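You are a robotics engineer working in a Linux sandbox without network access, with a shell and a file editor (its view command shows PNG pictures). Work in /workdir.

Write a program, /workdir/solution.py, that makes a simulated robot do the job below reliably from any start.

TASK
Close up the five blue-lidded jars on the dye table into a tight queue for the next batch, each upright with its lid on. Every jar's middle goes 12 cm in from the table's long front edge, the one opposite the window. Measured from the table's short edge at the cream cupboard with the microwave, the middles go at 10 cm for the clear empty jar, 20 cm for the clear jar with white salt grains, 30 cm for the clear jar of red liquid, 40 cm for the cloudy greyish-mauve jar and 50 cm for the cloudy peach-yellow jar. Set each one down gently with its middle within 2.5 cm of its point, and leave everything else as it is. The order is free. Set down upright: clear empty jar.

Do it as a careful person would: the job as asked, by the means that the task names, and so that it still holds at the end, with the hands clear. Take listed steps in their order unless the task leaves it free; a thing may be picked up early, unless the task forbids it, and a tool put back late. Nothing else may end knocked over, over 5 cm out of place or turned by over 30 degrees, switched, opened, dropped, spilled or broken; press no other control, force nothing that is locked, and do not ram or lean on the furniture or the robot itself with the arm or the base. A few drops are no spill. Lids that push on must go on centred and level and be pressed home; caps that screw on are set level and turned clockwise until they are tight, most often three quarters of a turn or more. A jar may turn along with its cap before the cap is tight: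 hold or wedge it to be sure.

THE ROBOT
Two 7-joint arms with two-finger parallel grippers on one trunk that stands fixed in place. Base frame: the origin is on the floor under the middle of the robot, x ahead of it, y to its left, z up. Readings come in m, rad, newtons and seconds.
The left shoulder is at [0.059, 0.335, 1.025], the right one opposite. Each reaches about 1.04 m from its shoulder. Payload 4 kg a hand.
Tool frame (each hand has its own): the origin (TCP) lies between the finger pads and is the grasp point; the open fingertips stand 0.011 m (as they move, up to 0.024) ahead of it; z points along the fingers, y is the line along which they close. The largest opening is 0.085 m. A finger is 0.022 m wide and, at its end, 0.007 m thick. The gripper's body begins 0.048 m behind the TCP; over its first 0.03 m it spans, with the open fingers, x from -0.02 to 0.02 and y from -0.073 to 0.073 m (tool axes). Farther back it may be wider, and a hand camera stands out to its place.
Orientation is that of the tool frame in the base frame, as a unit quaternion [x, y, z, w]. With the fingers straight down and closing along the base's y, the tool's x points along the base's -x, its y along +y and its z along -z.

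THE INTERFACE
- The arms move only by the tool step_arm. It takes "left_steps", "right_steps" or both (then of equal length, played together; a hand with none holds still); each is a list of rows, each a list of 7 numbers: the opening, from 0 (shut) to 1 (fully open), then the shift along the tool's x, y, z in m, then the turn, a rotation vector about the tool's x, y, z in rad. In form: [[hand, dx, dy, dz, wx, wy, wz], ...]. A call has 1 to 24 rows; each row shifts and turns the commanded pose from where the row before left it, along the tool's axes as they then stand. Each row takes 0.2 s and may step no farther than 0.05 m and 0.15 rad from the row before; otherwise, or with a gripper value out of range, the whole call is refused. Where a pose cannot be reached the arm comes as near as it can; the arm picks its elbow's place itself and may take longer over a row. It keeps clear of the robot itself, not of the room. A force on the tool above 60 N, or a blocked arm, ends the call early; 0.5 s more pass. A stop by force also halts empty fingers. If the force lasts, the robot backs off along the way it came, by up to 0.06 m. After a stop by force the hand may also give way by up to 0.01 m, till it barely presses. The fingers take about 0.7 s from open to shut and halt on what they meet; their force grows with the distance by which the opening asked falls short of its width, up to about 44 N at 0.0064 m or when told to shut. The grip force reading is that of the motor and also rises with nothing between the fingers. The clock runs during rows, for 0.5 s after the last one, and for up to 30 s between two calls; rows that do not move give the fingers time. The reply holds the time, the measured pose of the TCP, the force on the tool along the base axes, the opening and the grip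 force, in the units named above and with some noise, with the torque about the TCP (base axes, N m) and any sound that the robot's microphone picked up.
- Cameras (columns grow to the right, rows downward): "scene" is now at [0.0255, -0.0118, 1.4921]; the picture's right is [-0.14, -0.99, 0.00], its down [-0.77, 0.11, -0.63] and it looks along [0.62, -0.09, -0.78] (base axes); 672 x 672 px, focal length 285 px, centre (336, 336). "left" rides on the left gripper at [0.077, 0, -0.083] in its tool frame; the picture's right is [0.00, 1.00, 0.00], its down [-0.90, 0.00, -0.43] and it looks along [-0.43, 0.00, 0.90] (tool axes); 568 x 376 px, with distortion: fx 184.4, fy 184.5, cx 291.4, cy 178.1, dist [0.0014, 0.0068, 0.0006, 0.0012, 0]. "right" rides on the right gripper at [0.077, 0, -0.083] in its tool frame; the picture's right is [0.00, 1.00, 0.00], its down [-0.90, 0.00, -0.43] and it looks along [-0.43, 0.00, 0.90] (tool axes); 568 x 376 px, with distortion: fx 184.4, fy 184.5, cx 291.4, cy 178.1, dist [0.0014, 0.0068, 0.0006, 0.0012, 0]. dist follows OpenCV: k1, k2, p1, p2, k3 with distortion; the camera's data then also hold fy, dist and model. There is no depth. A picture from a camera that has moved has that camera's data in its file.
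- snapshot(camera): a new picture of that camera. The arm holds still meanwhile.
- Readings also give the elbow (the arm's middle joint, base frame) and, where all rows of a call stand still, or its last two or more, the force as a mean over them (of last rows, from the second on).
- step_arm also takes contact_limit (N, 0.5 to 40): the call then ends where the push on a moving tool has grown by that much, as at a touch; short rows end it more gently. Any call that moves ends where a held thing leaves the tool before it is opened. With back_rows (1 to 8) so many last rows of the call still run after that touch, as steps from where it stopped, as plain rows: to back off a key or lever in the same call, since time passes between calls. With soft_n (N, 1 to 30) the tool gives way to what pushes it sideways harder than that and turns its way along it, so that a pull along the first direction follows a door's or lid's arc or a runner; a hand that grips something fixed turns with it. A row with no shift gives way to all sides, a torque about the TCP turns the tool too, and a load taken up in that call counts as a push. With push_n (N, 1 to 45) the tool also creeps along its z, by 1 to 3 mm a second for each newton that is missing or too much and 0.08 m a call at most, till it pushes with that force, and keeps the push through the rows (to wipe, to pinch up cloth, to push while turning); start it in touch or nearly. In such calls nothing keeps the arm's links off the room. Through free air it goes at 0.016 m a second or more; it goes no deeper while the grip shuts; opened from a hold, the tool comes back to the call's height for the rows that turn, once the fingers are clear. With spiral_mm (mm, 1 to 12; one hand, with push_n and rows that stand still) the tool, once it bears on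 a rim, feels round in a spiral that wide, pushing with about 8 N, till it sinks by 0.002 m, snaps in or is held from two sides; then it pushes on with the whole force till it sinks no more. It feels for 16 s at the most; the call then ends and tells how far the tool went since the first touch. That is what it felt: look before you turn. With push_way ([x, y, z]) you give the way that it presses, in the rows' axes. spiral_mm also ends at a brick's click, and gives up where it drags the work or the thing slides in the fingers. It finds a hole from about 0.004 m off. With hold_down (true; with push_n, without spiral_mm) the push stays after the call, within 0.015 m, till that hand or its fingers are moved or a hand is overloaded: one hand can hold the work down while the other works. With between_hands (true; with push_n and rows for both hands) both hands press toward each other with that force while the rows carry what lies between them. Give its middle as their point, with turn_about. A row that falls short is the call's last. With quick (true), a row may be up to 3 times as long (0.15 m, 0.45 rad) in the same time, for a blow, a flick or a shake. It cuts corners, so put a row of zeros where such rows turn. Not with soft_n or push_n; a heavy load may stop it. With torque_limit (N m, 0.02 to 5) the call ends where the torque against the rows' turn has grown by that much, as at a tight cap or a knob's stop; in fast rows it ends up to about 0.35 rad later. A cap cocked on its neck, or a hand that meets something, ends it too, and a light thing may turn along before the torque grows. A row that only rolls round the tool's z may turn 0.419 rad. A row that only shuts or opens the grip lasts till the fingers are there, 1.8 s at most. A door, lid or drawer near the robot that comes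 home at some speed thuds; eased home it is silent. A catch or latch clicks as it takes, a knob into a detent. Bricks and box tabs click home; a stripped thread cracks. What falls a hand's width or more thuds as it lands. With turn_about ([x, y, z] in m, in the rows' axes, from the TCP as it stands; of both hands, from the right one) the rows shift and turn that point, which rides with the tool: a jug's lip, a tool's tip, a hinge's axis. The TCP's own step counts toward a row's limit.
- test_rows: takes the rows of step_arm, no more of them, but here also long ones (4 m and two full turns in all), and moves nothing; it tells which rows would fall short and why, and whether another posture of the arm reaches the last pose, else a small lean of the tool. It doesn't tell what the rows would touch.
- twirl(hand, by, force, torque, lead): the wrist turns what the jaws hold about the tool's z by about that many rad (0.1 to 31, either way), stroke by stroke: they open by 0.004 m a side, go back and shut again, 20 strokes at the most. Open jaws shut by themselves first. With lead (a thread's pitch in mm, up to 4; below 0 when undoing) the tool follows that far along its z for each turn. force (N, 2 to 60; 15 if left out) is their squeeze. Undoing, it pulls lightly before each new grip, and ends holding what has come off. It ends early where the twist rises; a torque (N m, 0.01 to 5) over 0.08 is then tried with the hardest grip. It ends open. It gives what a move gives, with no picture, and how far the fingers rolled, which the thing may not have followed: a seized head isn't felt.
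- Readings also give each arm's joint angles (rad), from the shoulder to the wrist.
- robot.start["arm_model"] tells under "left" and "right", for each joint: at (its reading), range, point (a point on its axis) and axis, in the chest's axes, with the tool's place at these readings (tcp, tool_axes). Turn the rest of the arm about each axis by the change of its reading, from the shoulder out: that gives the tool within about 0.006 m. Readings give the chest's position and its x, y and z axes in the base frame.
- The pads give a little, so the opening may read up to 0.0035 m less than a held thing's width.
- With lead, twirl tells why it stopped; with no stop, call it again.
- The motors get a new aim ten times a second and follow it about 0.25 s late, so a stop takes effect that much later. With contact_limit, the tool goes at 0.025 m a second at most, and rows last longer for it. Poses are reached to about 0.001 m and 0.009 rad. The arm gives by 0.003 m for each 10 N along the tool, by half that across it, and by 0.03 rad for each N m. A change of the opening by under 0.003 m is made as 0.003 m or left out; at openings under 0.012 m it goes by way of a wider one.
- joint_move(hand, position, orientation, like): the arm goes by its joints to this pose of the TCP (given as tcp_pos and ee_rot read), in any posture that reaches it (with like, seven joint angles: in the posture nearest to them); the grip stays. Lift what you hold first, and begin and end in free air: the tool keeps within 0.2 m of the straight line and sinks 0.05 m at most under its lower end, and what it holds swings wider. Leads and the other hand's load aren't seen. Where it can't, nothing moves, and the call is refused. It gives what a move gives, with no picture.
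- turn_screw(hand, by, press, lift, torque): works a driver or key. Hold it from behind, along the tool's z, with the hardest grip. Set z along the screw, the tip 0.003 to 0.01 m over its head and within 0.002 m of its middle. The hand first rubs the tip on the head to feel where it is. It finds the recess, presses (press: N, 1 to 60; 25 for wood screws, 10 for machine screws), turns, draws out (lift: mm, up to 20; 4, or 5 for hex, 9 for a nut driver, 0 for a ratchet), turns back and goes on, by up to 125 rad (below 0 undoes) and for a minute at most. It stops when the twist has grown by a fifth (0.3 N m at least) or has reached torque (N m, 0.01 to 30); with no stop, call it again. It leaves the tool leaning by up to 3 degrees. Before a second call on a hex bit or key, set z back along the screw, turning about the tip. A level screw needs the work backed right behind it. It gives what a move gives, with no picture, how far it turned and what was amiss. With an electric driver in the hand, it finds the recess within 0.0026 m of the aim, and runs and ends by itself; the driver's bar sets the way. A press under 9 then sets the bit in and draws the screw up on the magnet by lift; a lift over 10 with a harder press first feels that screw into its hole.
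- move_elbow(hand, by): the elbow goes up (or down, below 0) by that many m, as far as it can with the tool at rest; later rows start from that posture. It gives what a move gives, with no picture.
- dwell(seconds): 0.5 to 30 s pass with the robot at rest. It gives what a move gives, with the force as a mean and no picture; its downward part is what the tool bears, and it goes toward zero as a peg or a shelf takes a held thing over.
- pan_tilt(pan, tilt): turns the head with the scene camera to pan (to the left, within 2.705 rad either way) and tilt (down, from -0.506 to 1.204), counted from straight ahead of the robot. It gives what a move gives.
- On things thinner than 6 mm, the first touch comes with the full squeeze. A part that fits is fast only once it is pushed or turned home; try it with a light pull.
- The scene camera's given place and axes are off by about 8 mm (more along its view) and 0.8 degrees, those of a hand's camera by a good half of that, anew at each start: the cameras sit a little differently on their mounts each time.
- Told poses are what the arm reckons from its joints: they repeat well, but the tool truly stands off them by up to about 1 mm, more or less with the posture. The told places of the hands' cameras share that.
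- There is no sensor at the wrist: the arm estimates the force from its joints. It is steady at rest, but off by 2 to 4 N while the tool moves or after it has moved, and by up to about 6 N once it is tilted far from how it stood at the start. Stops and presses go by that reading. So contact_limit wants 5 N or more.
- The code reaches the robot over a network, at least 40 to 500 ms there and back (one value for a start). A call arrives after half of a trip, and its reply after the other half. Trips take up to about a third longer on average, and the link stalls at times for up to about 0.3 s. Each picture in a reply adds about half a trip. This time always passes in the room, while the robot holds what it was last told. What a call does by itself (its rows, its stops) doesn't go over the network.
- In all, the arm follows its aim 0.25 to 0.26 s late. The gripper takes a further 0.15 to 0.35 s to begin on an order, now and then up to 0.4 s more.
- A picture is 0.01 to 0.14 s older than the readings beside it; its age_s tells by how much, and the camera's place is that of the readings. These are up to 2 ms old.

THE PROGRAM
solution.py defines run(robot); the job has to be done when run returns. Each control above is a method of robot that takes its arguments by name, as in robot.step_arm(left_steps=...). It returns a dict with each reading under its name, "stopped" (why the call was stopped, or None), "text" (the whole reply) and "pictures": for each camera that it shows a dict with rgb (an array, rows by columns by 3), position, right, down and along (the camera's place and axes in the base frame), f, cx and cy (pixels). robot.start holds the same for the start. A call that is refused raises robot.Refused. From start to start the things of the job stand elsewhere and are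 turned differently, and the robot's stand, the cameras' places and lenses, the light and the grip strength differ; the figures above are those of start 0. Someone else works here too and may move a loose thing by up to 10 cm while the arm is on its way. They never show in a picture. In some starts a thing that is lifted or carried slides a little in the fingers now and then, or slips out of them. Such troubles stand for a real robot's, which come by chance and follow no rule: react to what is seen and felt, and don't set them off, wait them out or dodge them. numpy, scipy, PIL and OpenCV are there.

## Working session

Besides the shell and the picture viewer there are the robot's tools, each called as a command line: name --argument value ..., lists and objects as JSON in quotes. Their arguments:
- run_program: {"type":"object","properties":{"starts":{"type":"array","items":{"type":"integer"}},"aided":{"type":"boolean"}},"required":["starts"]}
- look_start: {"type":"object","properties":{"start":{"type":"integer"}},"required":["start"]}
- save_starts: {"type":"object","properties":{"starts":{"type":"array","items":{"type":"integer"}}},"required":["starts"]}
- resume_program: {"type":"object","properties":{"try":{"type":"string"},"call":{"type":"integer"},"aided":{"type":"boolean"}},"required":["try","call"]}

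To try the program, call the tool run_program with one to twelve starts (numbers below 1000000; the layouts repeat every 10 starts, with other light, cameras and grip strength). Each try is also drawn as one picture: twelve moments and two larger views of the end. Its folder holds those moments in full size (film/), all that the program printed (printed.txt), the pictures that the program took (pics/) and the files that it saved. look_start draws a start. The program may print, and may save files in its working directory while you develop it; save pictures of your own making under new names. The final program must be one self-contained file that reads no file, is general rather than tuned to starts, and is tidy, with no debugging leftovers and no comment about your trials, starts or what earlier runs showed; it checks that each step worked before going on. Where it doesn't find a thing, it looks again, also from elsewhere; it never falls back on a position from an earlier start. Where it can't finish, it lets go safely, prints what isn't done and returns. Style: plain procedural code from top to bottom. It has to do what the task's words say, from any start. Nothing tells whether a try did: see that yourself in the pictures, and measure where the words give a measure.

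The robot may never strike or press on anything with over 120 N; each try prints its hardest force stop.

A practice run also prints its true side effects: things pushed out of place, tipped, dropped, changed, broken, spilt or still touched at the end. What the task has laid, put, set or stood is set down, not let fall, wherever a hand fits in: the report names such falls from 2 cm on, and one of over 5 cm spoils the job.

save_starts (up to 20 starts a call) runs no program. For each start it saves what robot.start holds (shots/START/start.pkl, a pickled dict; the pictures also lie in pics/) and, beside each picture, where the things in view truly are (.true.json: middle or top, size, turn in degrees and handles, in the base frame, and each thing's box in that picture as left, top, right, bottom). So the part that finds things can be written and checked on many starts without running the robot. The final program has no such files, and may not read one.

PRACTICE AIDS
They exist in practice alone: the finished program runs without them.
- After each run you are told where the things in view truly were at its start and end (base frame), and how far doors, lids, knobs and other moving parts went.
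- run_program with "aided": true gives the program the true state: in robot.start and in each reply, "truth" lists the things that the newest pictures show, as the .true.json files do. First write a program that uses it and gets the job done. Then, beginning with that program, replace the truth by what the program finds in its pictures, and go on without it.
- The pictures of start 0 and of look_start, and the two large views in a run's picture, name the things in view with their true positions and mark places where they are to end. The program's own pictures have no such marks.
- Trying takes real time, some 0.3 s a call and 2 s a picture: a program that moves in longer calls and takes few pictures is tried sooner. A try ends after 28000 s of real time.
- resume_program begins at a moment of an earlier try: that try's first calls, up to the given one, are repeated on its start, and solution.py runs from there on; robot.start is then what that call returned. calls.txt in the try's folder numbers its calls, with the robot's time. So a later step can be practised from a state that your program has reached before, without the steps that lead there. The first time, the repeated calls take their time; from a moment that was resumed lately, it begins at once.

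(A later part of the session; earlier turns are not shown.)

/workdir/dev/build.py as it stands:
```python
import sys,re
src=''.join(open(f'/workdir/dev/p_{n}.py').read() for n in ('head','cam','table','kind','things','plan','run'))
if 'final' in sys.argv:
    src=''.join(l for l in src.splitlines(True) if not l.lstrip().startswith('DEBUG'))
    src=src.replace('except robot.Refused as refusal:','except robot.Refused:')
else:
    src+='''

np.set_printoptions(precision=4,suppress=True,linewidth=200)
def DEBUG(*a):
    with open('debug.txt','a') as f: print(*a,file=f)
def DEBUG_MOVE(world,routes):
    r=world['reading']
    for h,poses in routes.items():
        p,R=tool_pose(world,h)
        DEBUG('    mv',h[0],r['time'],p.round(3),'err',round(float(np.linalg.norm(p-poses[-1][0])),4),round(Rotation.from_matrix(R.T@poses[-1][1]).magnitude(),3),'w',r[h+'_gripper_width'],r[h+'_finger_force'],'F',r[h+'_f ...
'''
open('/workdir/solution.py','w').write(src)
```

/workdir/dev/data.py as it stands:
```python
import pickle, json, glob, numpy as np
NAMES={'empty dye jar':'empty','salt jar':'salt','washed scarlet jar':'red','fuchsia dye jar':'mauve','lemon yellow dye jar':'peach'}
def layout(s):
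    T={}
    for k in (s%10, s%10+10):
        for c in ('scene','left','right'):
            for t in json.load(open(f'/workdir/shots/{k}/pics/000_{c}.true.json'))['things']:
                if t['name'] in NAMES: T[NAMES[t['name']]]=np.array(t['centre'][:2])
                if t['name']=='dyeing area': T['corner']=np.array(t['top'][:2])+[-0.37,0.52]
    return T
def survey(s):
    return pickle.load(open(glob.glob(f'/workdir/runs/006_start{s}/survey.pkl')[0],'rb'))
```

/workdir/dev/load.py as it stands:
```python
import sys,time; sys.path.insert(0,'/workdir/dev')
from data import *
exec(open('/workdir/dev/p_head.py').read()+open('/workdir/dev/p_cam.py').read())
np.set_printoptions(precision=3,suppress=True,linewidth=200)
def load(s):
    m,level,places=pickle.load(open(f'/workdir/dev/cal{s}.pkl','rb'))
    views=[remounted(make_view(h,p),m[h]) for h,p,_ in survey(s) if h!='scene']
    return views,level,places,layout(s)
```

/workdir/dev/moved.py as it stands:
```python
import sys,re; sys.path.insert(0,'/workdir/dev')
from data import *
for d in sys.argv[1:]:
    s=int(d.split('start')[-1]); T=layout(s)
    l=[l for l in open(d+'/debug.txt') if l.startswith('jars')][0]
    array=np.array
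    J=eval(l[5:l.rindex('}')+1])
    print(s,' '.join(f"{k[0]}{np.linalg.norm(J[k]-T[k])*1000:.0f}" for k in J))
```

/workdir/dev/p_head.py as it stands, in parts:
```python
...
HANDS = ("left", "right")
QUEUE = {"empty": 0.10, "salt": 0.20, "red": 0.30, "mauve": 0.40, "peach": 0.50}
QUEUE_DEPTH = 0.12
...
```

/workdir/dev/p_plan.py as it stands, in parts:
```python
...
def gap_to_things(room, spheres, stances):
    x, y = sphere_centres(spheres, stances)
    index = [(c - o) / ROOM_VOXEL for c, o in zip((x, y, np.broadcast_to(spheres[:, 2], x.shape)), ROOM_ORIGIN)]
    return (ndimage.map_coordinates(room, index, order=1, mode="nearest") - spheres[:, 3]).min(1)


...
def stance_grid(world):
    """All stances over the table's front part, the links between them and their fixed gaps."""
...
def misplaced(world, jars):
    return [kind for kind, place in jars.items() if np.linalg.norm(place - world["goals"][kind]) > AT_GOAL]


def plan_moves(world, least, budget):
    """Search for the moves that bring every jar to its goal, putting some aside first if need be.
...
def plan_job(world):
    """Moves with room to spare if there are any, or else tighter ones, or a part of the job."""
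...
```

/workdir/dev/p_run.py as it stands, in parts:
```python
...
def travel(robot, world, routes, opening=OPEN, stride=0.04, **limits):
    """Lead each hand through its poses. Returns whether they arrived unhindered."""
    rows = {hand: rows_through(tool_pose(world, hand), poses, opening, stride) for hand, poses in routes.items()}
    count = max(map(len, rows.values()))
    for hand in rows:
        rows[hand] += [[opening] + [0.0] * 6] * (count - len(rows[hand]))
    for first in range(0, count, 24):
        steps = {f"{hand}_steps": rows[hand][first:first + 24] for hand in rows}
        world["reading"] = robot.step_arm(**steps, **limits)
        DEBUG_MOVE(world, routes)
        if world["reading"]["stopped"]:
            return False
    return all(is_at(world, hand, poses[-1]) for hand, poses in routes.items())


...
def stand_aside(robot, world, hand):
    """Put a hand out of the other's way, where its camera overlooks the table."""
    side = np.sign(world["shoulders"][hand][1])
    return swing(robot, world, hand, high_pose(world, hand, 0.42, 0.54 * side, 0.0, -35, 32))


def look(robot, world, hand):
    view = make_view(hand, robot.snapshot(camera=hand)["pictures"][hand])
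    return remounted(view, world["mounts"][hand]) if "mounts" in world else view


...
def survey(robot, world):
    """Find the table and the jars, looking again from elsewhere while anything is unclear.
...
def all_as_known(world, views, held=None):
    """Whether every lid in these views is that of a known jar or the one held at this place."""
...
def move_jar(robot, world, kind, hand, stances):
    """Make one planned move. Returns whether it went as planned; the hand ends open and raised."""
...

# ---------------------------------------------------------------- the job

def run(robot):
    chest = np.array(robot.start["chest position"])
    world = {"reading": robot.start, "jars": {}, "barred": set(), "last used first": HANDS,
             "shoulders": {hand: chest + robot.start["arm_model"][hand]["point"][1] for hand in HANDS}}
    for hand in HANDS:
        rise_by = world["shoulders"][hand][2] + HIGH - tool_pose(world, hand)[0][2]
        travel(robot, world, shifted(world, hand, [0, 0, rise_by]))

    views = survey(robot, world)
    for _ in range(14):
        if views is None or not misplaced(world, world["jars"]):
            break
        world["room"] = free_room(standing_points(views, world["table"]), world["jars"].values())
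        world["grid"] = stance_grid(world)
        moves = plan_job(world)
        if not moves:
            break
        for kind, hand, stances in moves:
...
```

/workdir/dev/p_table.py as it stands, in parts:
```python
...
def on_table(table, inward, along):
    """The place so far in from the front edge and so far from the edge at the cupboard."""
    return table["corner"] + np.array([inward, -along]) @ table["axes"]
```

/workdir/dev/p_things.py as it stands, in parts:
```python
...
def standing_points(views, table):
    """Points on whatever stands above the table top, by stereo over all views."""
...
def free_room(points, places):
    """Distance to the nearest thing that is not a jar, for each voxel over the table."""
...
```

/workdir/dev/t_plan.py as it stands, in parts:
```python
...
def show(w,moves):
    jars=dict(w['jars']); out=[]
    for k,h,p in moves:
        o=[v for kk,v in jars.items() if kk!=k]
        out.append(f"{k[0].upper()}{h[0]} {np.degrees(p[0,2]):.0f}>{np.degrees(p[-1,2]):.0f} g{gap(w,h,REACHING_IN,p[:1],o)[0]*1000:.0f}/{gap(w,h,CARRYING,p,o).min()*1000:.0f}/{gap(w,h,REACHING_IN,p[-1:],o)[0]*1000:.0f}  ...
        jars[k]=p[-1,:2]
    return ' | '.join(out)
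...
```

run_program --starts '[7,10,11,12,13,14]'

```text
start 7: the program ran to its end; ended at 348 s after 294 calls; force stops 0; side effects: none; picture: runs/011_start7/film.png
truly, at the start (base frame, m): empty dye jar middle [0.757, 0.264, 0.846], turned -159.0 degrees; dyeing area top [0.91, -0.19, 0.8], turned -90.0 degrees; salt jar middle [0.776, -0.176, 0.846], turned 94.0 degrees; washed scarlet jar middle [0.782, 0.074, 0.846], turned -65.0 degrees; fuchsia dye jar middle [0.641, -0.192, 0.846], turned 107.0 degrees; lemon yellow dye jar middle [0.625, -0.374, 0.846], turned 141.0 degrees; jar lid middle [0.641, -0.192, 0.888], turned 107.0 degrees; jar lid middle [0.625, -0.374, 0.888], turned 141.0 degrees; jar lid middle [0.776, -0.176, 0.888], turned 94.0 degrees; yellow dye bottle middle [0.802, -0.317, 0.885], turned -90.0 degrees; nozzle cap middle [0.806, -0.387, 0.982], turned -90.0 degrees; fuchsia dye bottle middle [0.806, -0.387, 0.885], turned -90.0 degrees; turquoise dye bottle middle [0.86, -0.345, 0.885], turned -90.0 degrees; round dye tub middle [0.696, -0.551, 0.846], turned -80.0 degrees; pink cloth bundle middle [0.696, -0.552, 0.834]; jar lid middle [0.782, 0.074, 0.888], turned -65.0 degrees
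truly, at the end (base frame, m): empty dye jar middle [0.657, 0.23, 0.846], turned -160.0 degrees; dyeing area top [0.91, -0.19, 0.8], turned -90.0 degrees; salt jar middle [0.659, 0.13, 0.846], turned 124.0 degrees; washed scarlet jar middle [0.659, 0.029, 0.846], turned -97.0 degrees; fuchsia dye jar middle [0.656, -0.07, 0.846], turned 165.0 degrees; lemon yellow dye jar middle [0.659, -0.17, 0.846], turned 141.0 degrees; round dye tub middle [0.696, -0.551, 0.846], turned -80.0 degrees; pink cloth bundle middle [0.696, -0.552, 0.834]; red nozzle tip middle [0.806, -0.387, 1.003], turned -90.0 degrees; nozzle cap middle [0.806, -0.387, 0.982], turned -90.0 degrees
The red jar has slid; gripping it anew.
All five jars stand in the queue.

start 10: the program ran to its end; ended at 343 s after 287 calls; force stops 0; side effects: none; picture: runs/011_start10/film.png
truly, at the start (base frame, m): empty dye jar middle [0.824, 0.333, 0.846], turned -155.0 degrees; dyeing area top [0.91, -0.14, 0.8], turned -90.0 degrees; salt jar middle [0.789, -0.072, 0.846], turned -68.0 degrees; washed scarlet jar middle [0.787, 0.157, 0.846], turned -96.0 degrees; fuchsia dye jar middle [0.671, -0.136, 0.846], turned 135.0 degrees; lemon yellow dye jar middle [0.644, -0.255, 0.846], turned -176.0 degrees; jar lid middle [0.671, -0.136, 0.888], turned 135.0 degrees; jar lid middle [0.644, -0.255, 0.888], turned -176.0 degrees; jar lid middle [0.789, -0.072, 0.888], turned -68.0 degrees; yellow dye bottle middle [0.802, -0.267, 0.885], turned -90.0 degrees; nozzle cap middle [0.806, -0.336, 0.982], turned -90.0 degrees
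truly, at the end (base frame, m): empty dye jar middle [0.658, 0.281, 0.846], turned -154.0 degrees; dyeing area top [0.91, -0.14, 0.8], turned -90.0 degrees; salt jar middle [0.658, 0.18, 0.846], turned 21.0 degrees; washed scarlet jar middle [0.657, 0.08, 0.846], turned -81.0 degrees; fuchsia dye jar middle [0.658, -0.019, 0.846], turned 180.0 degrees; lemon yellow dye jar middle [0.656, -0.119, 0.846], turned -176.0 degrees; round dye tub middle [0.696, -0.501, 0.846], turned -80.0 degrees; pink cloth bundle middle [0.696, -0.502, 0.834]; jar lid middle [0.658, 0.281, 0.888], turned -154.0 degrees
All five jars stand in the queue.

start 11: the program ran to its end; ended at 432 s after 291 calls; force stops 0; side effects: none; picture: runs/011_start11/film.png
truly, at the start (base frame, m): empty dye jar middle [0.784, 0.185, 0.846], turned -9.0 degrees; dyeing area top [0.86, -0.19, 0.8], turned -90.0 degrees; salt jar middle [0.77, -0.223, 0.846], turned -90.0 degrees; washed scarlet jar middle [0.759, -0.074, 0.846], turned 141.0 degrees; fuchsia dye jar middle [0.641, -0.293, 0.846], turned 93.0 degrees; lemon yellow dye jar middle [0.601, -0.413, 0.846], turned -90.0 degrees; jar lid middle [0.601, -0.413, 0.888], turned -90.0 degrees; jar lid middle [0.641, -0.293, 0.888], turned 93.0 degrees; nozzle cap middle [0.752, -0.317, 0.982], turned -90.0 degrees; nozzle cap middle [0.756, -0.387, 0.982], turned -90.0 degrees; yellow dye bottle middle [0.752, -0.317, 0.885], turned -90.0 degrees; fuchsia dye bottle middle [0.756, -0.387, 0.885], turned -90.0 degrees; nozzle cap middle [0.81, -0.345, 0.982], turned -90.0 degrees; jar lid middle [0.77, -0.223, 0.888], turned -90.0 degrees; round dye tub middle [0.646, -0.551, 0.846], turned -80.0 degrees;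 pink cloth bundle middle [0.646, -0.552, 0.834]
truly, at the end (base frame, m): empty dye jar middle [0.611, 0.231, 0.846], turned -9.0 degrees; dyeing area top [0.86, -0.19, 0.8], turned -90.0 degrees; salt jar middle [0.61, 0.129, 0.846], turned -16.0 degrees; washed scarlet jar middle [0.608, 0.032, 0.846], turned 124.0 degrees; fuchsia dye jar middle [0.611, -0.069, 0.846], turned 167.0 degrees; lemon yellow dye jar middle [0.61, -0.17, 0.846], turned -2.0 degrees; round dye tub middle [0.646, -0.551, 0.846], turned -80.0 degrees; pink cloth bundle middle [0.646, -0.552, 0.834]; red nozzle tip middle [0.756, -0.387, 1.003], turned -90.0 degrees; nozzle cap middle [0.756, -0.387, 0.982], turned -90.0 degrees; red nozzle tip middle [0.752, -0.317, 1.003], turned -90.0 degrees; nozzle cap middle [0.752, -0.317, 0.982], turned -90.0 degrees; jar lid middle [0.611, 0.231, 0.888], turned -9.0 degrees; fuchsia dye bottle middle [0.756, -0.387, 0.885], turned -90.0 degrees
All five jars stand in the queue.

start 12: the program ran to its end; ended at 308 s after 258 calls; force stops 0; side effects: none; picture: runs/011_start12/film.png
truly, at the start (base frame, m): empty dye jar middle [0.807, 0.282, 0.846], turned -142.0 degrees; dyeing area top [0.91, -0.09, 0.8], turned -90.0 degrees; salt jar middle [0.82, -0.104, 0.846], turned -90.0 degrees; washed scarlet jar middle [0.816, 0.117, 0.846], turned -179.0 degrees; fuchsia dye jar middle [0.678, -0.136, 0.846], turned -16.0 degrees; lemon yellow dye jar middle [0.651, -0.295, 0.846], turned -90.0 degrees; jar lid middle [0.678, -0.136, 0.888], turned -16.0 degrees; jar lid middle [0.651, -0.295, 0.888], turned -90.0 degrees; nozzle cap middle [0.806, -0.287, 0.982], turned -90.0 degrees; yellow dye bottle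 middle [0.802, -0.217, 0.885], turned -90.0 degrees; jar lid middle [0.82, -0.104, 0.888], turned -90.0 degrees; fuchsia dye bottle middle [0.806, -0.287, 0.885], turned -90.0 degrees
truly, at the end (base frame, m): empty dye jar middle [0.659, 0.33, 0.846], turned -143.0 degrees; dyeing area top [0.91, -0.09, 0.8], turned -90.0 degrees; salt jar middle [0.655, 0.229, 0.846], turned 1.0 degrees; washed scarlet jar middle [0.654, 0.129, 0.846], turned -178.0 degrees; fuchsia dye jar middle [0.657, 0.031, 0.846], turned 0.0 degrees; lemon yellow dye jar middle [0.657, -0.069, 0.846], turned -29.0 degrees; jar lid middle [0.659, 0.33, 0.888], turned -143.0 degrees; round dye tub middle [0.696, -0.451, 0.846], turned -80.0 degrees; pink cloth bundle middle [0.696, -0.452, 0.834]
All five jars stand in the queue.

start 13: the program ran to its end; ended at 471 s after 292 calls; force stops 0; side effects: none; picture: runs/011_start13/film.png
truly, at the start (base frame, m): empty dye jar middle [0.88, 0.317, 0.846], turned -90.0 degrees; dyeing area top [0.96, -0.14, 0.8], turned -90.0 degrees; salt jar middle [0.874, -0.061, 0.846], turned 169.0 degrees; washed scarlet jar middle [0.851, 0.217, 0.846], turned 104.0 degrees; fuchsia dye jar middle [0.752, -0.104, 0.846], turned 83.0 degrees; lemon yellow dye jar middle [0.755, -0.221, 0.846], turned 84.0 degrees; jar lid middle [0.752, -0.104, 0.888], turned 83.0 degrees; jar lid middle [0.755, -0.221, 0.888], turned 84.0 degrees; jar lid middle [0.851, 0.217, 0.888], turned 104.0 degrees; jar lid middle [0.88, 0.317, 0.888], turned -90.0 degrees; nozzle cap middle [0.852, -0.267, 0.982], turned -90.0 degrees
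truly, at the end (base frame, m): empty dye jar middle [0.708, 0.279, 0.846], turned -90.0 degrees; dyeing area top [0.96, -0.14, 0.8], turned -90.0 degrees; salt jar middle [0.708, 0.18, 0.846], turned 153.0 degrees; washed scarlet jar middle [0.708, 0.079, 0.846], turned 104.0 degrees; fuchsia dye jar middle [0.705, -0.02, 0.846], turned 83.0 degrees; lemon yellow dye jar middle [0.706, -0.119, 0.846], turned 83.0 degrees; round dye tub middle [0.746, -0.501, 0.846], turned -80.0 degrees; pink cloth bundle middle [0.746, -0.502, 0.834]
All five jars stand in the queue.

start 14: the program ran to its end; ended at 367 s after 286 calls; force stops 0; side effects: none; picture: runs/011_start14/film.png
truly, at the start (base frame, m): empty dye jar middle [0.782, 0.305, 0.846], turned -43.0 degrees; dyeing area top [0.91, -0.14, 0.8], turned -90.0 degrees; salt jar middle [0.809, -0.051, 0.846], turned 7.0 degrees; washed scarlet jar middle [0.797, 0.104, 0.846], turned -147.0 degrees; fuchsia dye jar middle [0.708, -0.109, 0.846], turned -2.0 degrees; lemon yellow dye jar middle [0.669, -0.241, 0.846], turned -177.0 degrees; jar lid middle [0.669, -0.241, 0.888], turned -177.0 degrees; jar lid middle [0.708, -0.109, 0.888], turned -2.0 degrees; jar lid middle [0.809, -0.051, 0.888], turned 7.0 degrees; yellow dye bottle middle [0.802, -0.267, 0.885], turned -90.0 degrees; nozzle cap middle [0.806, -0.337, 0.982], turned -90.0 degrees; fuchsia dye bottle middle [0.806, -0.337, 0.885], turned -90.0 degrees; turquoise dye bottle middle [0.86, -0.295, 0.885], turned -90.0 degrees; jar lid middle [0.797, 0.104, 0.888], turned -147.0 degrees; round dye tub middle [0.696, -0.501, 0.846], turned -80.0 degrees; pink cloth bundle middle [0.696, -0.502, 0.834]
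truly, at the end (base frame, m): empty dye jar middle [0.659, 0.281, 0.846], turned -43.0 degrees; dyeing area top [0.91, -0.14, 0.8], turned -90.0 degrees; salt jar middle [0.654, 0.179, 0.846], turned 102.0 degrees; washed scarlet jar middle [0.655, 0.077, 0.846], turned -120.0 degrees; fuchsia dye jar middle [0.657, -0.023, 0.846], turned 42.0 degrees; lemon yellow dye jar middle [0.657, -0.122, 0.846], turned -177.0 degrees; round dye tub middle [0.696, -0.501, 0.846], turned -80.0 degrees; pink cloth bundle middle [0.696, -0.502, 0.834]; jar lid middle [0.659, 0.281, 0.888], turned -43.0 degrees
All five jars stand in the queue.
```

```bash
cd /workdir; python3 dev/summ.py runs/011* | grep -vE 'held xy[0-3] dz-?[0-3]\.\.-?[0-3] lean[0-3] .* F[0-9] *$' | cut -c1-170; awk '/MOVE red/{f=1} /MOVE mauve/{f=0} f' runs/011_start7/debug.txt | grep -E ' mv |held|placed' | sed -E 's/ q .*//; s/np.float64//' | cut -c1-120 | sed -n '7,24p'; cat runs/011*/debug.txt | grep '   lid' | awk '{ if ($(NF-2)>2 && $(NF-1)>0.005) print}' | head
```

```text
== runs/011_start10 | All five jars stand in the queue.
   groups [18, 18, 15, 15, 12]
   plan 0.012 True [
   groups [18, 18, 16, 14, 12]
== runs/011_start11 | All five jars stand in the queue.
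   groups [18, 17, 15, 15, 11]
   plan 0.012 True [
  salt left 166.5        held xy2 dz-1..-1 lean1 tn54 elb1.13 err2 w0.0686-0.0686 F5  [stopped in row 5 (left hand): touch; the commanded pose now lies on the row's line,
  red right 216.1        held xy4 dz-0..1 lean2 tn55 elb1.26 err2 w0.0686-0.0686 F4 
  mauve right 274.2      held xy4 dz0..2 lean2 tn60 elb1.29 err2 w0.0683-0.0683 F3 
  peach right 322.2      held xy4 dz0..1 lean1 tn58 elb1.29 err2 w0.0683-0.0683 F4 
   groups [18, 16, 16, 14, 11]
== runs/011_start12 | All five jars stand in the queue.
   groups [18, 18, 17, 15, 14]
   plan 0.012 True [
  salt left 104.8        held xy4 dz-5..-4 lean3 tn53 elb0.97 err2 w0.0685-0.0685 F4 
  red left 145.9         held xy3 dz-3..-2 lean4 tn52 elb1.20 err1 w0.0680-0.0680 F5 
   groups [18, 16, 15, 12, 10]
== runs/011_start13 | All five jars stand in the queue.
   groups [18, 17, 12, 11, 8]
   plan 0.012 False 
   plan 0.006 True [
  mauve right 246.7      held xy4 dz-2..-1 lean2 tn51 elb1.29 err1 w0.0680-0.0680 F5 
  peach right 311.4      held xy6 dz1..3 lean4 tn51 elb1.28 err2 w0.0673-0.0680 F5 
   groups [18, 18, 16, 15, 12]
== runs/011_start14 | All five jars stand in the queue.
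   groups [18, 18, 17, 15, 12]
   plan 0.012 True [
  salt left 141.3        held xy6 dz-2..1 lean5 tn53 elb1.20 err1 w0.0680-0.0689 F7 
  red left 186.4         held xy6 dz-2..-0 lean5 tn57 elb1.11 err2 w0.0680-0.0689 F7 
   groups [18, 18, 16, 14, 11]
== runs/011_start7 | The red jar has slid; gripping it anew. / All five jars stand in the queue.
   groups [17, 17, 16, 14, 11]
   plan 0.012 True [
  red right 182.8        held xy6 dz-2..3 lean6 tn60 elb1.21 err2 w0.0668-0.0792 F4 
  mauve right 227.4      held xy4 dz-3..-2 lean3 tn59 elb1.30 err2 w0.0688-0.0691 F3 
   groups [18, 18, 16, 15, 12]
    mv r 203.8 [0.779 0.067 0.869] err 0.0006 0.002 w 0.0679 31.8 F [-0.6, -0.3, -3.5]
  held (array([ 0.0006, -0.0003, -0.0003]), (0.5), 0)
    mv r 207.2 [0.707 0.028 0.87 ] err 0.0003 0.004 w 0.0679 31.9 F [-0.6, 0.1, -1.8]
  held (array([ 0.0007, -0.0003, -0.0002]), (0.2), 0)
    mv r 210.5 [0.654 0.026 0.869] err 0.0008 0.004 w 0.0668 31.6 F [-0.3, 0.2, -3.4]
  held (array([0.0052, 0.0019, 0.0031]), (5.6), 0)
  held (array([0.0052, 0.0018, 0.0029]), (5.6), 0)
    mv r 212.5 [0.654 0.026 0.855] err 0.0007 0.0 w 0.0668 31.3 F [-0.2, -0.3, -2.8]
  held (array([0.0054, 0.0013, 0.002 ]), (5.0), 0)
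    mv r 214.8 [0.653 0.026 0.855] err 0.0 0.0 w 0.0792 0.0 F [-0.8, 0.7, -1.1]
  held (array([-0.0006, -0.0012,  0.0014]), (1.4), 0)
    mv r 215.7 [0.653 0.024 0.858] err 0.0004 0.004 w 0.0792 0.0 F [-0.3, -0.3, -2.0]
    mv r 217.7 [0.653 0.024 0.858] err 0.0 0.0 w 0.0679 31.7 F [-1.1, -0.5, -1.0]
    mv r 218.7 [0.652 0.024 0.869] err 0.001 0.003 w 0.0679 31.3 F [0.0, -0.3, -3.4]
  held (array([ 0.0007, -0.0006, -0.0011]), (1.1), 0)
  held (array([ 0.0029,  0.0003, -0.0004]), (2.0), 0)
    mv r 221.1 [0.653 0.025 0.858] err 0.0016 0.003 w 0.0679 31.7 F [0.4, -0.4, -2.6]
  held (array([ 0.002 , -0.0001, -0.0017]), (0.6), 0)
   lid left [0.808 0.124] 2.2 0.0091 28
```

```bash
cd /workdir; python3 dev/moved.py runs/011*; cat > dev/t_rand.py <<'EOF'
__name__='x'
exec(open('/workdir/dev/t_plan.py').read())
rel={k:np.array([layout(s)[k]-layout(s)['corner'] for s in range(10)]) for k in QUEUE}
if sys.argv[1]=='0':
    for k in QUEUE: print(k,rel[k].min(0),rel[k].max(0))
def random_world(seed,shift):
    rng=np.random.default_rng(seed)
    s=20+seed%10
    table,jars0,pts,sc=pickle.load(open(f'/tmp/world{s}.pkl','rb'))
    table=dict(table,corner=table['corner']+[0.006,0.002])
    w={'table':table,'barred':set(),'shoulders':{'left':np.array([0.059,0.335,1.025]),'right':np.array([0.059,-0.335,1.025])}}
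    w['goals']={k:on_table(table,QUEUE_DEPTH,a) for k,a in QUEUE.items()}
    w['room']=free_room(pts[sc>0.46],list(jars0.values()))
    def ok(p,others,m):
        r=p-table['corner']
        return r[0]>0.04 and r[1]<-0.035 and all(np.linalg.norm(p-o)>0.08+m for o in others) and gap_to_things(w['room'],np.array([[0,0,0.05,0.04]]),[[*p,0]])[0]>m
    while True:
        jars={}
        for k in QUEUE:
            p=table['corner']+rng.uniform(rel[k].min(0)-0.01,rel[k].max(0)+0.01)
            if ok(p,jars.values(),0.015): jars[k]=p
        if len(jars)==5: break
    while shift:
        k=list(QUEUE)[rng.integers(5)]; a=rng.uniform(0,6.3); p=jars[k]+rng.uniform(0.04,0.1)*np.array([np.cos(a),np.sin(a)])
        if ok(p,[v for kk,v in jars.items() if kk!=k],0.01): jars[k]=p; break
    w['jars']=jars; w['grid']=stance_grid(w)
    return w
if len(sys.argv)>2:
  for seed in range(int(sys.argv[1]),int(sys.argv[2])):
    w=random_world(seed,seed%2==1); t=time.time()
    for least in (0.012,0.006,0.0):
        moves,whole=plan_moves(w,least,900)
        if whole: break
    print(seed,whole,least,len(moves),round(time.time()-t),'' if whole and least>0 else (show(w,moves),{k:(v-w['table']['corner']).round(2).tolist() for k,v in w['jars'].items()}),flush=True)
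EOF
(python3 dev/t_rand.py 0 40 > /tmp/r0.txt &  python3 dev/t_rand.py 40 80 > /tmp/r1.txt; wait); head -5 /tmp/r0.txt; cat /tmp/r0.txt /tmp/r1.txt | awk '$1~/^[0-9]/{print $2,$3,$4}' | sort | uniq -c; grep -h '(' /tmp/r0.txt /tmp/r1.txt
```

```text
10 s1 m1 r1 p1 e1
11 r2 s2 e2 m2 p2
12 m2 s2 r2 p2 e1
13 m1 p2 s1 r1 e1
14 m2 s2 r2 p2 e2
7 r2 s2 m2 e2 p1
empty [ 0.217 -0.163] [ 0.307 -0.047]
salt [ 0.236 -0.553] [ 0.343 -0.431]
red [ 0.242 -0.404] [ 0.316 -0.163]
mauve [ 0.101 -0.623] [ 0.177 -0.484]
peach [ 0.085 -0.743] [ 0.167 -0.601]
      5 True 0.006 5
      1 True 0.006 6
     32 True 0.012 5
     41 True 0.012 6
      1 True 0.012 7
```

```bash
cd /workdir; cat runs/0{09,10,11}*/debug.txt | grep -oE 'mv [lr].*' | sed -E 's/ err.*elb/ elb/' | tr -d '[]' | awk '$10<1.12{print $2,$4,$5,$6,"elb",$8,$9,$10}' | sort -k8 -n | awk 'NR<6 || $6>0.35' | head -20; python3 - <<'EOF'
s=open('/workdir/dev/p_run.py').read()
a=s.index('    views = survey(robot, world)\n    for _ in range(14)')
s=s[:a]+'''    for _ in range(ROUNDS):
        views = survey(robot, world)
        if views is None:
            break
        if not misplaced(world, world["jars"]):
            if stand_back(robot, world):
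                print("All five jars stand in the queue.")
                return
            continue
        world["room"] = free_room(standing_points(views, world["table"]), world["jars"].values())
        world["grid"] = stance_grid(world)
        moves = plan_job(world)
        if not moves:
            break
        for kind, hand, stances in moves:
            DEBUG("MOVE", kind, hand, world["reading"]["time"])
            if not move_jar(robot, world, kind, hand, stances):
                break
            world["barred"].clear()

    stand_back(robot, world)
    if views is None:
        print("The table and all five jars could not be made out.")
    left = misplaced(world, world["jars"]) if world["jars"] else QUEUE
    print("Not done, as far as last seen:", ", ".join(f"the {kind} jar" for kind in left) or "the last check")
'''
s=s.replace('''# ---------------------------------------------------------------- the job

''','''# ---------------------------------------------------------------- the job

ROUNDS = 15


def stand_back(robot, world):
    """Take both hands well away. Returns whether the jars still stand where they are known to."""
    for hand in world["last used first"]:
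        stand_aside(robot, world, hand)
    return bool(world["jars"]) and all_as_known(world, [look(robot, world, hand) for hand in HANDS])


''')
s=s.replace('''        world["reading"] = robot.step_arm(**steps, **limits)
''','''        try:
            world["reading"] = robot.step_arm(**steps, **limits)
        except robot.Refused:
            return False
''')
open('/workdir/dev/p_run.py','w').write(s)
EOF
python3 dev/build.py; python3 -c "import solution"
```

```text
l 0.706 0.074 0.869 elb 0.15 -0.08 0.97
l 0.731 0.039 0.87 elb 0.16 -0.08 1.
l 0.699 0.157 0.87 elb 0.16 -0.08 1.01
l 0.695 0.134 0.868 elb 0.15 -0.08 1.02
l 0.647 0.224 0.861 elb 0.15 -0.08 1.07
l 0.691 0.064 0.869 elb 0.46 0.46 1.07
l 0.763 -0.037 0.87 elb 0.47 0.4 1.08
l 0.771 -0.066 0.87 elb 0.48 0.33 1.08
l 0.687 0.03 0.869 elb 0.47 0.4 1.09
l 0.829 -0.138 0.856 elb 0.47 0.31 1.09
l 0.832 -0.136 0.858 elb 0.48 0.31 1.09
l 0.832 -0.136 0.858 elb 0.48 0.31 1.09
l 0.674 0.126 0.87 elb 0.45 0.47 1.1
l 0.789 -0.094 0.87 elb 0.47 0.3 1.1
l 0.804 -0.106 0.876 elb 0.47 0.36 1.1
l 0.819 -0.151 0.859 elb 0.47 0.3 1.1
l 0.819 -0.152 0.859 elb 0.47 0.3 1.1
l 0.829 -0.138 0.856 elb 0.47 0.31 1.1
l 0.598 0.131 0.858 elb 0.36 0.62 1.11
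l 0.598 0.132 0.856 elb 0.36 0.62 1.11
```

run_program --starts '[135,246,357,468,579,680,791,802,913,1024]'

```text
start 135: the program ran to its end; ended at 367 s after 289 calls; force stops 0; side effects: none; picture: runs/012_start135/film.png
truly, at the start (base frame, m): empty dye jar middle [0.847, 0.217, 0.846], turned 135.0 degrees; dyeing area top [0.91, -0.14, 0.8], turned -90.0 degrees; salt jar middle [0.883, -0.123, 0.846], turned -78.0 degrees; washed scarlet jar middle [0.856, 0.06, 0.846], turned -169.0 degrees; fuchsia dye jar middle [0.717, -0.161, 0.846], turned 100.0 degrees; lemon yellow dye jar middle [0.706, -0.281, 0.846], turned -129.0 degrees; jar lid middle [0.717, -0.161, 0.888], turned 100.0 degrees; jar lid middle [0.706, -0.281, 0.888], turned -129.0 degrees; red nozzle tip middle [0.802, -0.267, 1.003], turned -90.0 degrees; nozzle cap middle [0.802, -0.267, 0.982], turned -90.0 degrees; red nozzle tip middle [0.806, -0.337, 1.003], turned -90.0 degrees; nozzle cap middle [0.806, -0.337, 0.982], turned -90.0 degrees; yellow dye bottle middle [0.802, -0.267, 0.885], turned -90.0 degrees
truly, at the end (base frame, m): empty dye jar middle [0.661, 0.279, 0.846], turned 135.0 degrees; dyeing area top [0.91, -0.14, 0.8], turned -90.0 degrees; salt jar middle [0.655, 0.176, 0.846], turned -48.0 degrees; washed scarlet jar middle [0.66, 0.079, 0.846], turned -170.0 degrees; fuchsia dye jar middle [0.659, -0.022, 0.846], turned 84.0 degrees; lemon yellow dye jar middle [0.658, -0.12, 0.846], turned -128.0 degrees; round dye tub middle [0.696, -0.501, 0.846], turned -80.0 degrees; pink cloth bundle middle [0.696, -0.502, 0.834]; jar lid middle [0.661, 0.279, 0.888], turned 135.0 degrees
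Saw 0 lids; looking again.
All five jars stand in the queue.

start 246: the program ran to its end; ended at 429 s after 253 calls; force stops 0; side effects: none; picture: runs/012_start246/film.png
truly, at the start (base frame, m): empty dye jar middle [0.801, 0.28, 0.846], turned 148.0 degrees; dyeing area top [0.91, -0.14, 0.8], turned -90.0 degrees; salt jar middle [0.836, -0.145, 0.846], turned 70.0 degrees; washed scarlet jar middle [0.794, 0.071, 0.846], turned 80.0 degrees; fuchsia dye jar middle [0.676, -0.184, 0.846], turned 48.0 degrees; lemon yellow dye jar middle [0.651, -0.339, 0.846], turned -90.0 degrees; jar lid middle [0.651, -0.339, 0.888], turned -90.0 degrees; jar lid middle [0.676, -0.184, 0.888], turned 48.0 degrees; nozzle cap middle [0.802, -0.267, 0.982], turned -90.0 degrees; nozzle cap middle [0.806, -0.337, 0.982], turned -90.0 degrees; yellow dye bottle middle [0.802, -0.267, 0.885], turned -90.0 degrees; fuchsia dye bottle middle [0.806, -0.337, 0.885], turned -90.0 degrees; nozzle cap middle [0.86, -0.296, 0.982], turned -90.0 degrees; round dye tub middle [0.696, -0.501, 0.846], turned -80.0 degrees; jar lid middle [0.836, -0.145, 0.888], turned 70.0 degrees; pink cloth bundle middle [0.696, -0.502, 0.834]
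truly, at the end (base frame, m): empty dye jar middle [0.66, 0.279, 0.846], turned 148.0 degrees; dyeing area top [0.91, -0.14, 0.8], turned -90.0 degrees; salt jar middle [0.657, 0.175, 0.846], turned 146.0 degrees; washed scarlet jar middle [0.66, 0.08, 0.846], turned 79.0 degrees; fuchsia dye jar middle [0.659, -0.02, 0.846], turned 62.0 degrees; lemon yellow dye jar middle [0.659, -0.121, 0.846], turned -30.0 degrees; round dye tub middle [0.696, -0.501, 0.846], turned -80.0 degrees; pink cloth bundle middle [0.696, -0.502, 0.834]; jar lid middle [0.66, 0.279, 0.888], turned 148.0 degrees
All five jars stand in the queue.

start 357: the program ran to its end; ended at 332 s after 287 calls; force stops 0; side effects: none; picture: runs/012_start357/film.png
truly, at the start (base frame, m): empty dye jar middle [0.757, 0.264, 0.846], turned -159.0 degrees; dyeing area top [0.91, -0.19, 0.8], turned -90.0 degrees; salt jar middle [0.776, -0.176, 0.846], turned 94.0 degrees; washed scarlet jar middle [0.782, 0.074, 0.846], turned -65.0 degrees; fuchsia dye jar middle [0.641, -0.192, 0.846], turned 107.0 degrees; lemon yellow dye jar middle [0.625, -0.374, 0.846], turned 141.0 degrees; jar lid middle [0.641, -0.192, 0.888], turned 107.0 degrees; jar lid middle [0.625, -0.374, 0.888], turned 141.0 degrees; nozzle cap middle [0.802, -0.317, 0.982], turned -90.0 degrees; jar lid middle [0.776, -0.176, 0.888], turned 94.0 degrees; nozzle cap middle [0.806, -0.387, 0.982], turned -90.0 degrees; yellow dye bottle middle [0.802, -0.317, 0.885], turned -90.0 degrees; nozzle cap middle [0.86, -0.346, 0.982], turned -90.0 degrees; fuchsia dye bottle middle [0.806, -0.387, 0.885], turned -90.0 degrees; round dye tub middle [0.696, -0.551, 0.846], turned -80.0 degrees; turquoise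 dye bottle middle [0.86, -0.345, 0.885], turned -90.0 degrees
truly, at the end (base frame, m): empty dye jar middle [0.659, 0.229, 0.846], turned -159.0 degrees; dyeing area top [0.91, -0.19, 0.8], turned -90.0 degrees; salt jar middle [0.658, 0.134, 0.846], turned 125.0 degrees; washed scarlet jar middle [0.658, 0.033, 0.846], turned -95.0 degrees; fuchsia dye jar middle [0.657, -0.067, 0.846], turned 166.0 degrees; lemon yellow dye jar middle [0.658, -0.168, 0.846], turned 141.0 degrees; round dye tub middle [0.696, -0.551, 0.846], turned -80.0 degrees; pink cloth bundle middle [0.696, -0.552, 0.834]; red nozzle tip middle [0.806, -0.387, 1.003], turned -90.0 degrees; nozzle cap middle [0.806, -0.387, 0.982], turned -90.0 degrees
All five jars stand in the queue.

start 468: the program ran to its end; ended at 324 s after 263 calls; force stops 0; side effects: none; picture: runs/012_start468/film.png
truly, at the start (base frame, m): empty dye jar middle [0.831, 0.232, 0.846], turned -133.0 degrees; salt jar middle [0.827, -0.157, 0.846], turned 103.0 degrees; washed scarlet jar middle [0.8, 0.056, 0.846], turned -90.0 degrees; fuchsia dye jar middle [0.686, -0.21, 0.846], turned 46.0 degrees; lemon yellow dye jar middle [0.663, -0.389, 0.846], turned -178.0 degrees; jar lid middle [0.686, -0.21, 0.888], turned 46.0 degrees; jar lid middle [0.663, -0.389, 0.888], turned -178.0 degrees; nozzle cap middle [0.802, -0.317, 0.982], turned -90.0 degrees; jar lid middle [0.827, -0.157, 0.888], turned 103.0 degrees; red nozzle tip middle [0.806, -0.387, 1.003], turned -90.0 degrees; yellow dye bottle middle [0.802, -0.317, 0.885], turned -90.0 degrees; nozzle cap middle [0.806, -0.387, 0.982], turned -90.0 degrees; fuchsia dye bottle middle [0.806, -0.387, 0.885], turned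 -90.0 degrees; jar lid middle [0.8, 0.056, 0.888], turned -90.0 degrees; turquoise dye bottle middle [0.86, -0.345, 0.885], turned -90.0 degrees
truly, at the end (base frame, m): empty dye jar middle [0.659, 0.23, 0.846], turned -136.0 degrees; dyeing area top [0.91, -0.19, 0.8], turned -90.0 degrees; salt jar middle [0.654, 0.13, 0.846], turned -178.0 degrees; washed scarlet jar middle [0.659, 0.03, 0.846], turned -91.0 degrees; fuchsia dye jar middle [0.656, -0.07, 0.846], turned 45.0 degrees; lemon yellow dye jar middle [0.658, -0.17, 0.846], turned -120.0 degrees; round dye tub middle [0.696, -0.551, 0.846], turned -80.0 degrees; pink cloth bundle middle [0.696, -0.552, 0.834]; red nozzle tip middle [0.806, -0.387, 1.003], turned -90.0 degrees; nozzle cap middle [0.806, -0.387, 0.982], turned -90.0 degrees
The peach jar has slid; gripping it anew.
All five jars stand in the queue.

start 579: the program ran to its end; ended at 288 s after 255 calls; force stops 0; side effects: none; picture: runs/012_start579/film.png
truly, at the start (base frame, m): empty dye jar middle [0.809, 0.238, 0.846], turned -77.0 degrees; dyeing area top [0.91, -0.19, 0.8], turned -90.0 degrees; salt jar middle [0.839, -0.141, 0.846], turned -148.0 degrees; washed scarlet jar middle [0.803, 0.094, 0.846], turned -116.0 degrees; fuchsia dye jar middle [0.664, -0.17, 0.846], turned 164.0 degrees; lemon yellow dye jar middle [0.707, -0.336, 0.846], turned -78.0 degrees; jar lid middle [0.664, -0.17, 0.888], turned 164.0 degrees; jar lid middle [0.707, -0.336, 0.888], turned -78.0 degrees; jar lid middle [0.839, -0.141, 0.888], turned -148.0 degrees; red nozzle tip middle [0.806, -0.386, 1.003], turned -90.0 degrees; yellow dye bottle middle [0.802, -0.317, 0.885], turned -90.0 degrees
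truly, at the end (base frame, m): empty dye jar middle [0.659, 0.228, 0.846], turned -78.0 degrees; dyeing area top [0.91, -0.19, 0.8], turned -90.0 degrees; salt jar middle [0.659, 0.13, 0.846], turned -73.0 degrees; washed scarlet jar middle [0.656, 0.031, 0.846], turned -149.0 degrees; fuchsia dye jar middle [0.656, -0.07, 0.846], turned 162.0 degrees; lemon yellow dye jar middle [0.657, -0.17, 0.846], turned -79.0 degrees; round dye tub middle [0.696, -0.551, 0.846], turned -80.0 degrees; pink cloth bundle middle [0.696, -0.552, 0.834]; red nozzle tip middle [0.806, -0.386, 1.003], turned -90.0 degrees; nozzle cap middle [0.806, -0.386, 0.982], turned -90.0 degrees
Saw 0 lids; looking again.
All five jars stand in the queue.

start 680: the program ran to its end; ended at 338 s after 291 calls; force stops 0; side effects: none; picture: runs/012_start680/film.png
truly, at the start (base frame, m): empty dye jar middle [0.824, 0.333, 0.846], turned -155.0 degrees; dyeing area top [0.91, -0.14, 0.8], turned -90.0 degrees; salt jar middle [0.789, -0.072, 0.846], turned -68.0 degrees; washed scarlet jar middle [0.787, 0.157, 0.846], turned -96.0 degrees; fuchsia dye jar middle [0.671, -0.136, 0.846], turned 135.0 degrees; lemon yellow dye jar middle [0.644, -0.255, 0.846], turned -176.0 degrees; jar lid middle [0.644, -0.255, 0.888], turned -176.0 degrees; jar lid middle [0.671, -0.136, 0.888], turned 135.0 degrees; yellow dye bottle middle [0.802, -0.267, 0.885], turned -90.0 degrees; jar lid middle [0.789, -0.072, 0.888], turned -68.0 degrees; fuchsia dye bottle middle [0.806, -0.337, 0.885], turned -90.0 degrees; turquoise dye bottle middle [0.86, -0.295, 0.885], turned -90.0 degrees; round dye tub middle [0.696, -0.501, 0.846], turned -80.0 degrees; pink cloth bundle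 middle [0.696, -0.502, 0.834]
truly, at the end (base frame, m): empty dye jar middle [0.661, 0.278, 0.846], turned -155.0 degrees; dyeing area top [0.91, -0.14, 0.8], turned -90.0 degrees; salt jar middle [0.659, 0.176, 0.846], turned 25.0 degrees; washed scarlet jar middle [0.658, 0.076, 0.846], turned -76.0 degrees; fuchsia dye jar middle [0.659, -0.022, 0.846], turned 180.0 degrees; lemon yellow dye jar middle [0.658, -0.122, 0.846], turned -176.0 degrees; round dye tub middle [0.696, -0.501, 0.846], turned -80.0 degrees; pink cloth bundle middle [0.696, -0.502, 0.834]; jar lid middle [0.661, 0.278, 0.888], turned -155.0 degrees
All five jars stand in the queue.

start 791: the program ran to its end; ended at 446 s after 306 calls; force stops 0; side effects: none; picture: runs/012_start791/film.png
truly, at the start (base frame, m): empty dye jar middle [0.784, 0.185, 0.846], turned -9.0 degrees; dyeing area top [0.86, -0.19, 0.8], turned -90.0 degrees; salt jar middle [0.77, -0.223, 0.846], turned -90.0 degrees; washed scarlet jar middle [0.759, -0.074, 0.846], turned 141.0 degrees; fuchsia dye jar middle [0.641, -0.293, 0.846], turned 93.0 degrees; lemon yellow dye jar middle [0.601, -0.413, 0.846], turned -90.0 degrees; jar lid middle [0.641, -0.293, 0.888], turned 93.0 degrees; jar lid middle [0.601, -0.413, 0.888], turned -90.0 degrees; nozzle cap middle [0.752, -0.317, 0.982], turned -90.0 degrees; nozzle cap middle [0.756, -0.387, 0.982], turned -90.0 degrees; jar lid middle [0.77, -0.223, 0.888], turned -90.0 degrees; yellow dye bottle middle [0.752, -0.317, 0.885], turned -90.0 degrees; nozzle cap middle [0.81, -0.345, 0.982], turned -90.0 degrees; jar lid middle [0.759, -0.074, 0.888], turned 141.0 degrees; fuchsia dye bottle middle [0.756, -0.387, 0.885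], turned -90.0 degrees; turquoise dye bottle middle [0.81, -0.345, 0.885], turned -90.0 degrees
truly, at the end (base frame, m): empty dye jar middle [0.608, 0.23, 0.846], turned -9.0 degrees; dyeing area top [0.86, -0.19, 0.8], turned -90.0 degrees; salt jar middle [0.608, 0.129, 0.846], turned -17.0 degrees; washed scarlet jar middle [0.609, 0.03, 0.846], turned -174.0 degrees; fuchsia dye jar middle [0.606, -0.071, 0.846], turned 167.0 degrees; lemon yellow dye jar middle [0.606, -0.17, 0.846], turned -3.0 degrees; round dye tub middle [0.646, -0.551, 0.846], turned -80.0 degrees; pink cloth bundle middle [0.646, -0.552, 0.834]; red nozzle tip middle [0.756, -0.387, 1.003], turned -90.0 degrees; nozzle cap middle [0.756, -0.387, 0.982], turned -90.0 degrees; red nozzle tip middle [0.752, -0.317, 1.003], turned -90.0 degrees; nozzle cap middle [0.752, -0.317, 0.982], turned -90.0 degrees; jar lid middle [0.608, 0.23, 0.888], turned -9.0 degrees; fuchsia dye bottle middle [0.756, -0.387, 0.885], turned -90.0 degrees
All five jars stand in the queue.

start 802: the program ran to its end; ended at 352 s after 259 calls; force stops 0; side effects: none; picture: runs/012_start802/film.png
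truly, at the start (base frame, m): empty dye jar middle [0.807, 0.282, 0.846], turned -142.0 degrees; dyeing area top [0.91, -0.09, 0.8], turned -90.0 degrees; salt jar middle [0.82, -0.104, 0.846], turned -90.0 degrees; washed scarlet jar middle [0.816, 0.117, 0.846], turned -179.0 degrees; fuchsia dye jar middle [0.678, -0.136, 0.846], turned -16.0 degrees; lemon yellow dye jar middle [0.651, -0.295, 0.846], turned -90.0 degrees; jar lid middle [0.678, -0.136, 0.888], turned -16.0 degrees; jar lid middle [0.651, -0.295, 0.888], turned -90.0 degrees; nozzle cap middle [0.802, -0.217, 0.982], turned -90.0 degrees; nozzle cap middle [0.806, -0.286, 0.982], turned -90.0 degrees; yellow dye bottle middle [0.802, -0.217, 0.885], turned -90.0 degrees; jar lid middle [0.82, -0.104, 0.888], turned -90.0 degrees
truly, at the end (base frame, m): empty dye jar middle [0.658, 0.331, 0.846], turned -142.0 degrees; dyeing area top [0.91, -0.09, 0.8], turned -90.0 degrees; salt jar middle [0.657, 0.233, 0.846], turned 0.0 degrees; washed scarlet jar middle [0.656, 0.13, 0.846], turned -178.0 degrees; fuchsia dye jar middle [0.657, 0.033, 0.846], turned -1.0 degrees; lemon yellow dye jar middle [0.658, -0.067, 0.846], turned -30.0 degrees; jar lid middle [0.658, 0.331, 0.888], turned -142.0 degrees; round dye tub middle [0.696, -0.451, 0.846], turned -80.0 degrees; pink cloth bundle middle [0.696, -0.452, 0.834]
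All five jars stand in the queue.

start 913: the program ran to its end; ended at 1337 s after 930 calls; force stops 0; side effects: none; picture: runs/012_start913/film.png
truly, at the start (base frame, m): empty dye jar middle [0.88, 0.317, 0.846], turned -90.0 degrees; dyeing area top [0.96, -0.14, 0.8], turned -90.0 degrees; salt jar middle [0.874, -0.061, 0.846], turned 169.0 degrees; washed scarlet jar middle [0.851, 0.217, 0.846], turned 104.0 degrees; fuchsia dye jar middle [0.752, -0.104, 0.846], turned 83.0 degrees; lemon yellow dye jar middle [0.755, -0.221, 0.846], turned 84.0 degrees; jar lid middle [0.752, -0.104, 0.888], turned 83.0 degrees; jar lid middle [0.755, -0.221, 0.888], turned 84.0 degrees
truly, at the end (base frame, m): empty dye jar middle [0.706, 0.276, 0.846], turned -90.0 degrees; dyeing area top [0.96, -0.14, 0.8], turned -90.0 degrees; salt jar middle [0.707, 0.175, 0.846], turned -161.0 degrees; washed scarlet jar middle [0.705, 0.076, 0.846], turned 99.0 degrees; fuchsia dye jar middle [0.637, -0.265, 0.846], turned 83.0 degrees; lemon yellow dye jar middle [0.755, -0.221, 0.846], turned 84.0 degrees; jar lid middle [0.637, -0.265, 0.888], turned 83.0 degrees; round dye tub middle [0.746, -0.501, 0.846], turned -80.0 degrees; pink cloth bundle middle [0.746, -0.502, 0.834]
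The salt jar is not where it was.
The salt jar is not where it was.
The salt jar is not where it was.
The salt jar is not where it was.
The salt jar is not where it was.
The salt jar is not where it was.
The salt jar is not where it was.
The salt jar is not where it was.
The salt jar is not where it was.
The salt jar is not where it was.
The right arm cannot make the move with the salt jar.
The red jar has slid; gripping it anew.
The mauve jar is not where it was.
The mauve jar is not where it was.
Saw 0 lids; looking again.
The mauve jar is not where it was.
The mauve jar is not where it was.
Not done, as far as last seen: the peach jar, the mauve jar

start 1024: the program ran to its end; ended at 358 s after 315 calls; force stops 0; side effects: none; picture: runs/012_start1024/film.png
truly, at the start (base frame, m): empty dye jar middle [0.782, 0.305, 0.846], turned -43.0 degrees; dyeing area top [0.91, -0.14, 0.8], turned -90.0 degrees; salt jar middle [0.809, -0.051, 0.846], turned 7.0 degrees; washed scarlet jar middle [0.797, 0.104, 0.846], turned -147.0 degrees; fuchsia dye jar middle [0.708, -0.109, 0.846], turned -2.0 degrees; lemon yellow dye jar middle [0.669, -0.241, 0.846], turned -177.0 degrees; jar lid middle [0.669, -0.241, 0.888], turned -177.0 degrees; jar lid middle [0.708, -0.109, 0.888], turned -2.0 degrees; nozzle cap middle [0.802, -0.267, 0.982], turned -90.0 degrees; yellow dye bottle middle [0.802, -0.267, 0.885], turned -90.0 degrees; fuchsia dye bottle middle [0.806, -0.337, 0.885], turned -90.0 degrees; nozzle cap middle [0.86, -0.296, 0.982], turned -90.0 degrees; jar lid middle [0.809, -0.051, 0.888], turned 7.0 degrees; round dye tub middle [0.696, -0.501, 0.846], turned -80.0 degrees; pink cloth bundle middle [0.696, -0.502,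 0.834]; turquoise dye bottle middle [0.86, -0.295, 0.885], turned -90.0 degrees
truly, at the end (base frame, m): empty dye jar middle [0.657, 0.277, 0.846], turned -43.0 degrees; dyeing area top [0.91, -0.14, 0.8], turned -90.0 degrees; salt jar middle [0.656, 0.178, 0.846], turned 97.0 degrees; washed scarlet jar middle [0.657, 0.078, 0.846], turned -117.0 degrees; fuchsia dye jar middle [0.656, -0.023, 0.846], turned 42.0 degrees; lemon yellow dye jar middle [0.659, -0.122, 0.846], turned -177.0 degrees; round dye tub middle [0.696, -0.501, 0.846], turned -80.0 degrees; pink cloth bundle middle [0.696, -0.502, 0.834]; jar lid middle [0.657, 0.277, 0.888], turned -43.0 degrees
Unsure of the salt, empty jars; looking again.
All five jars stand in the queue.
```

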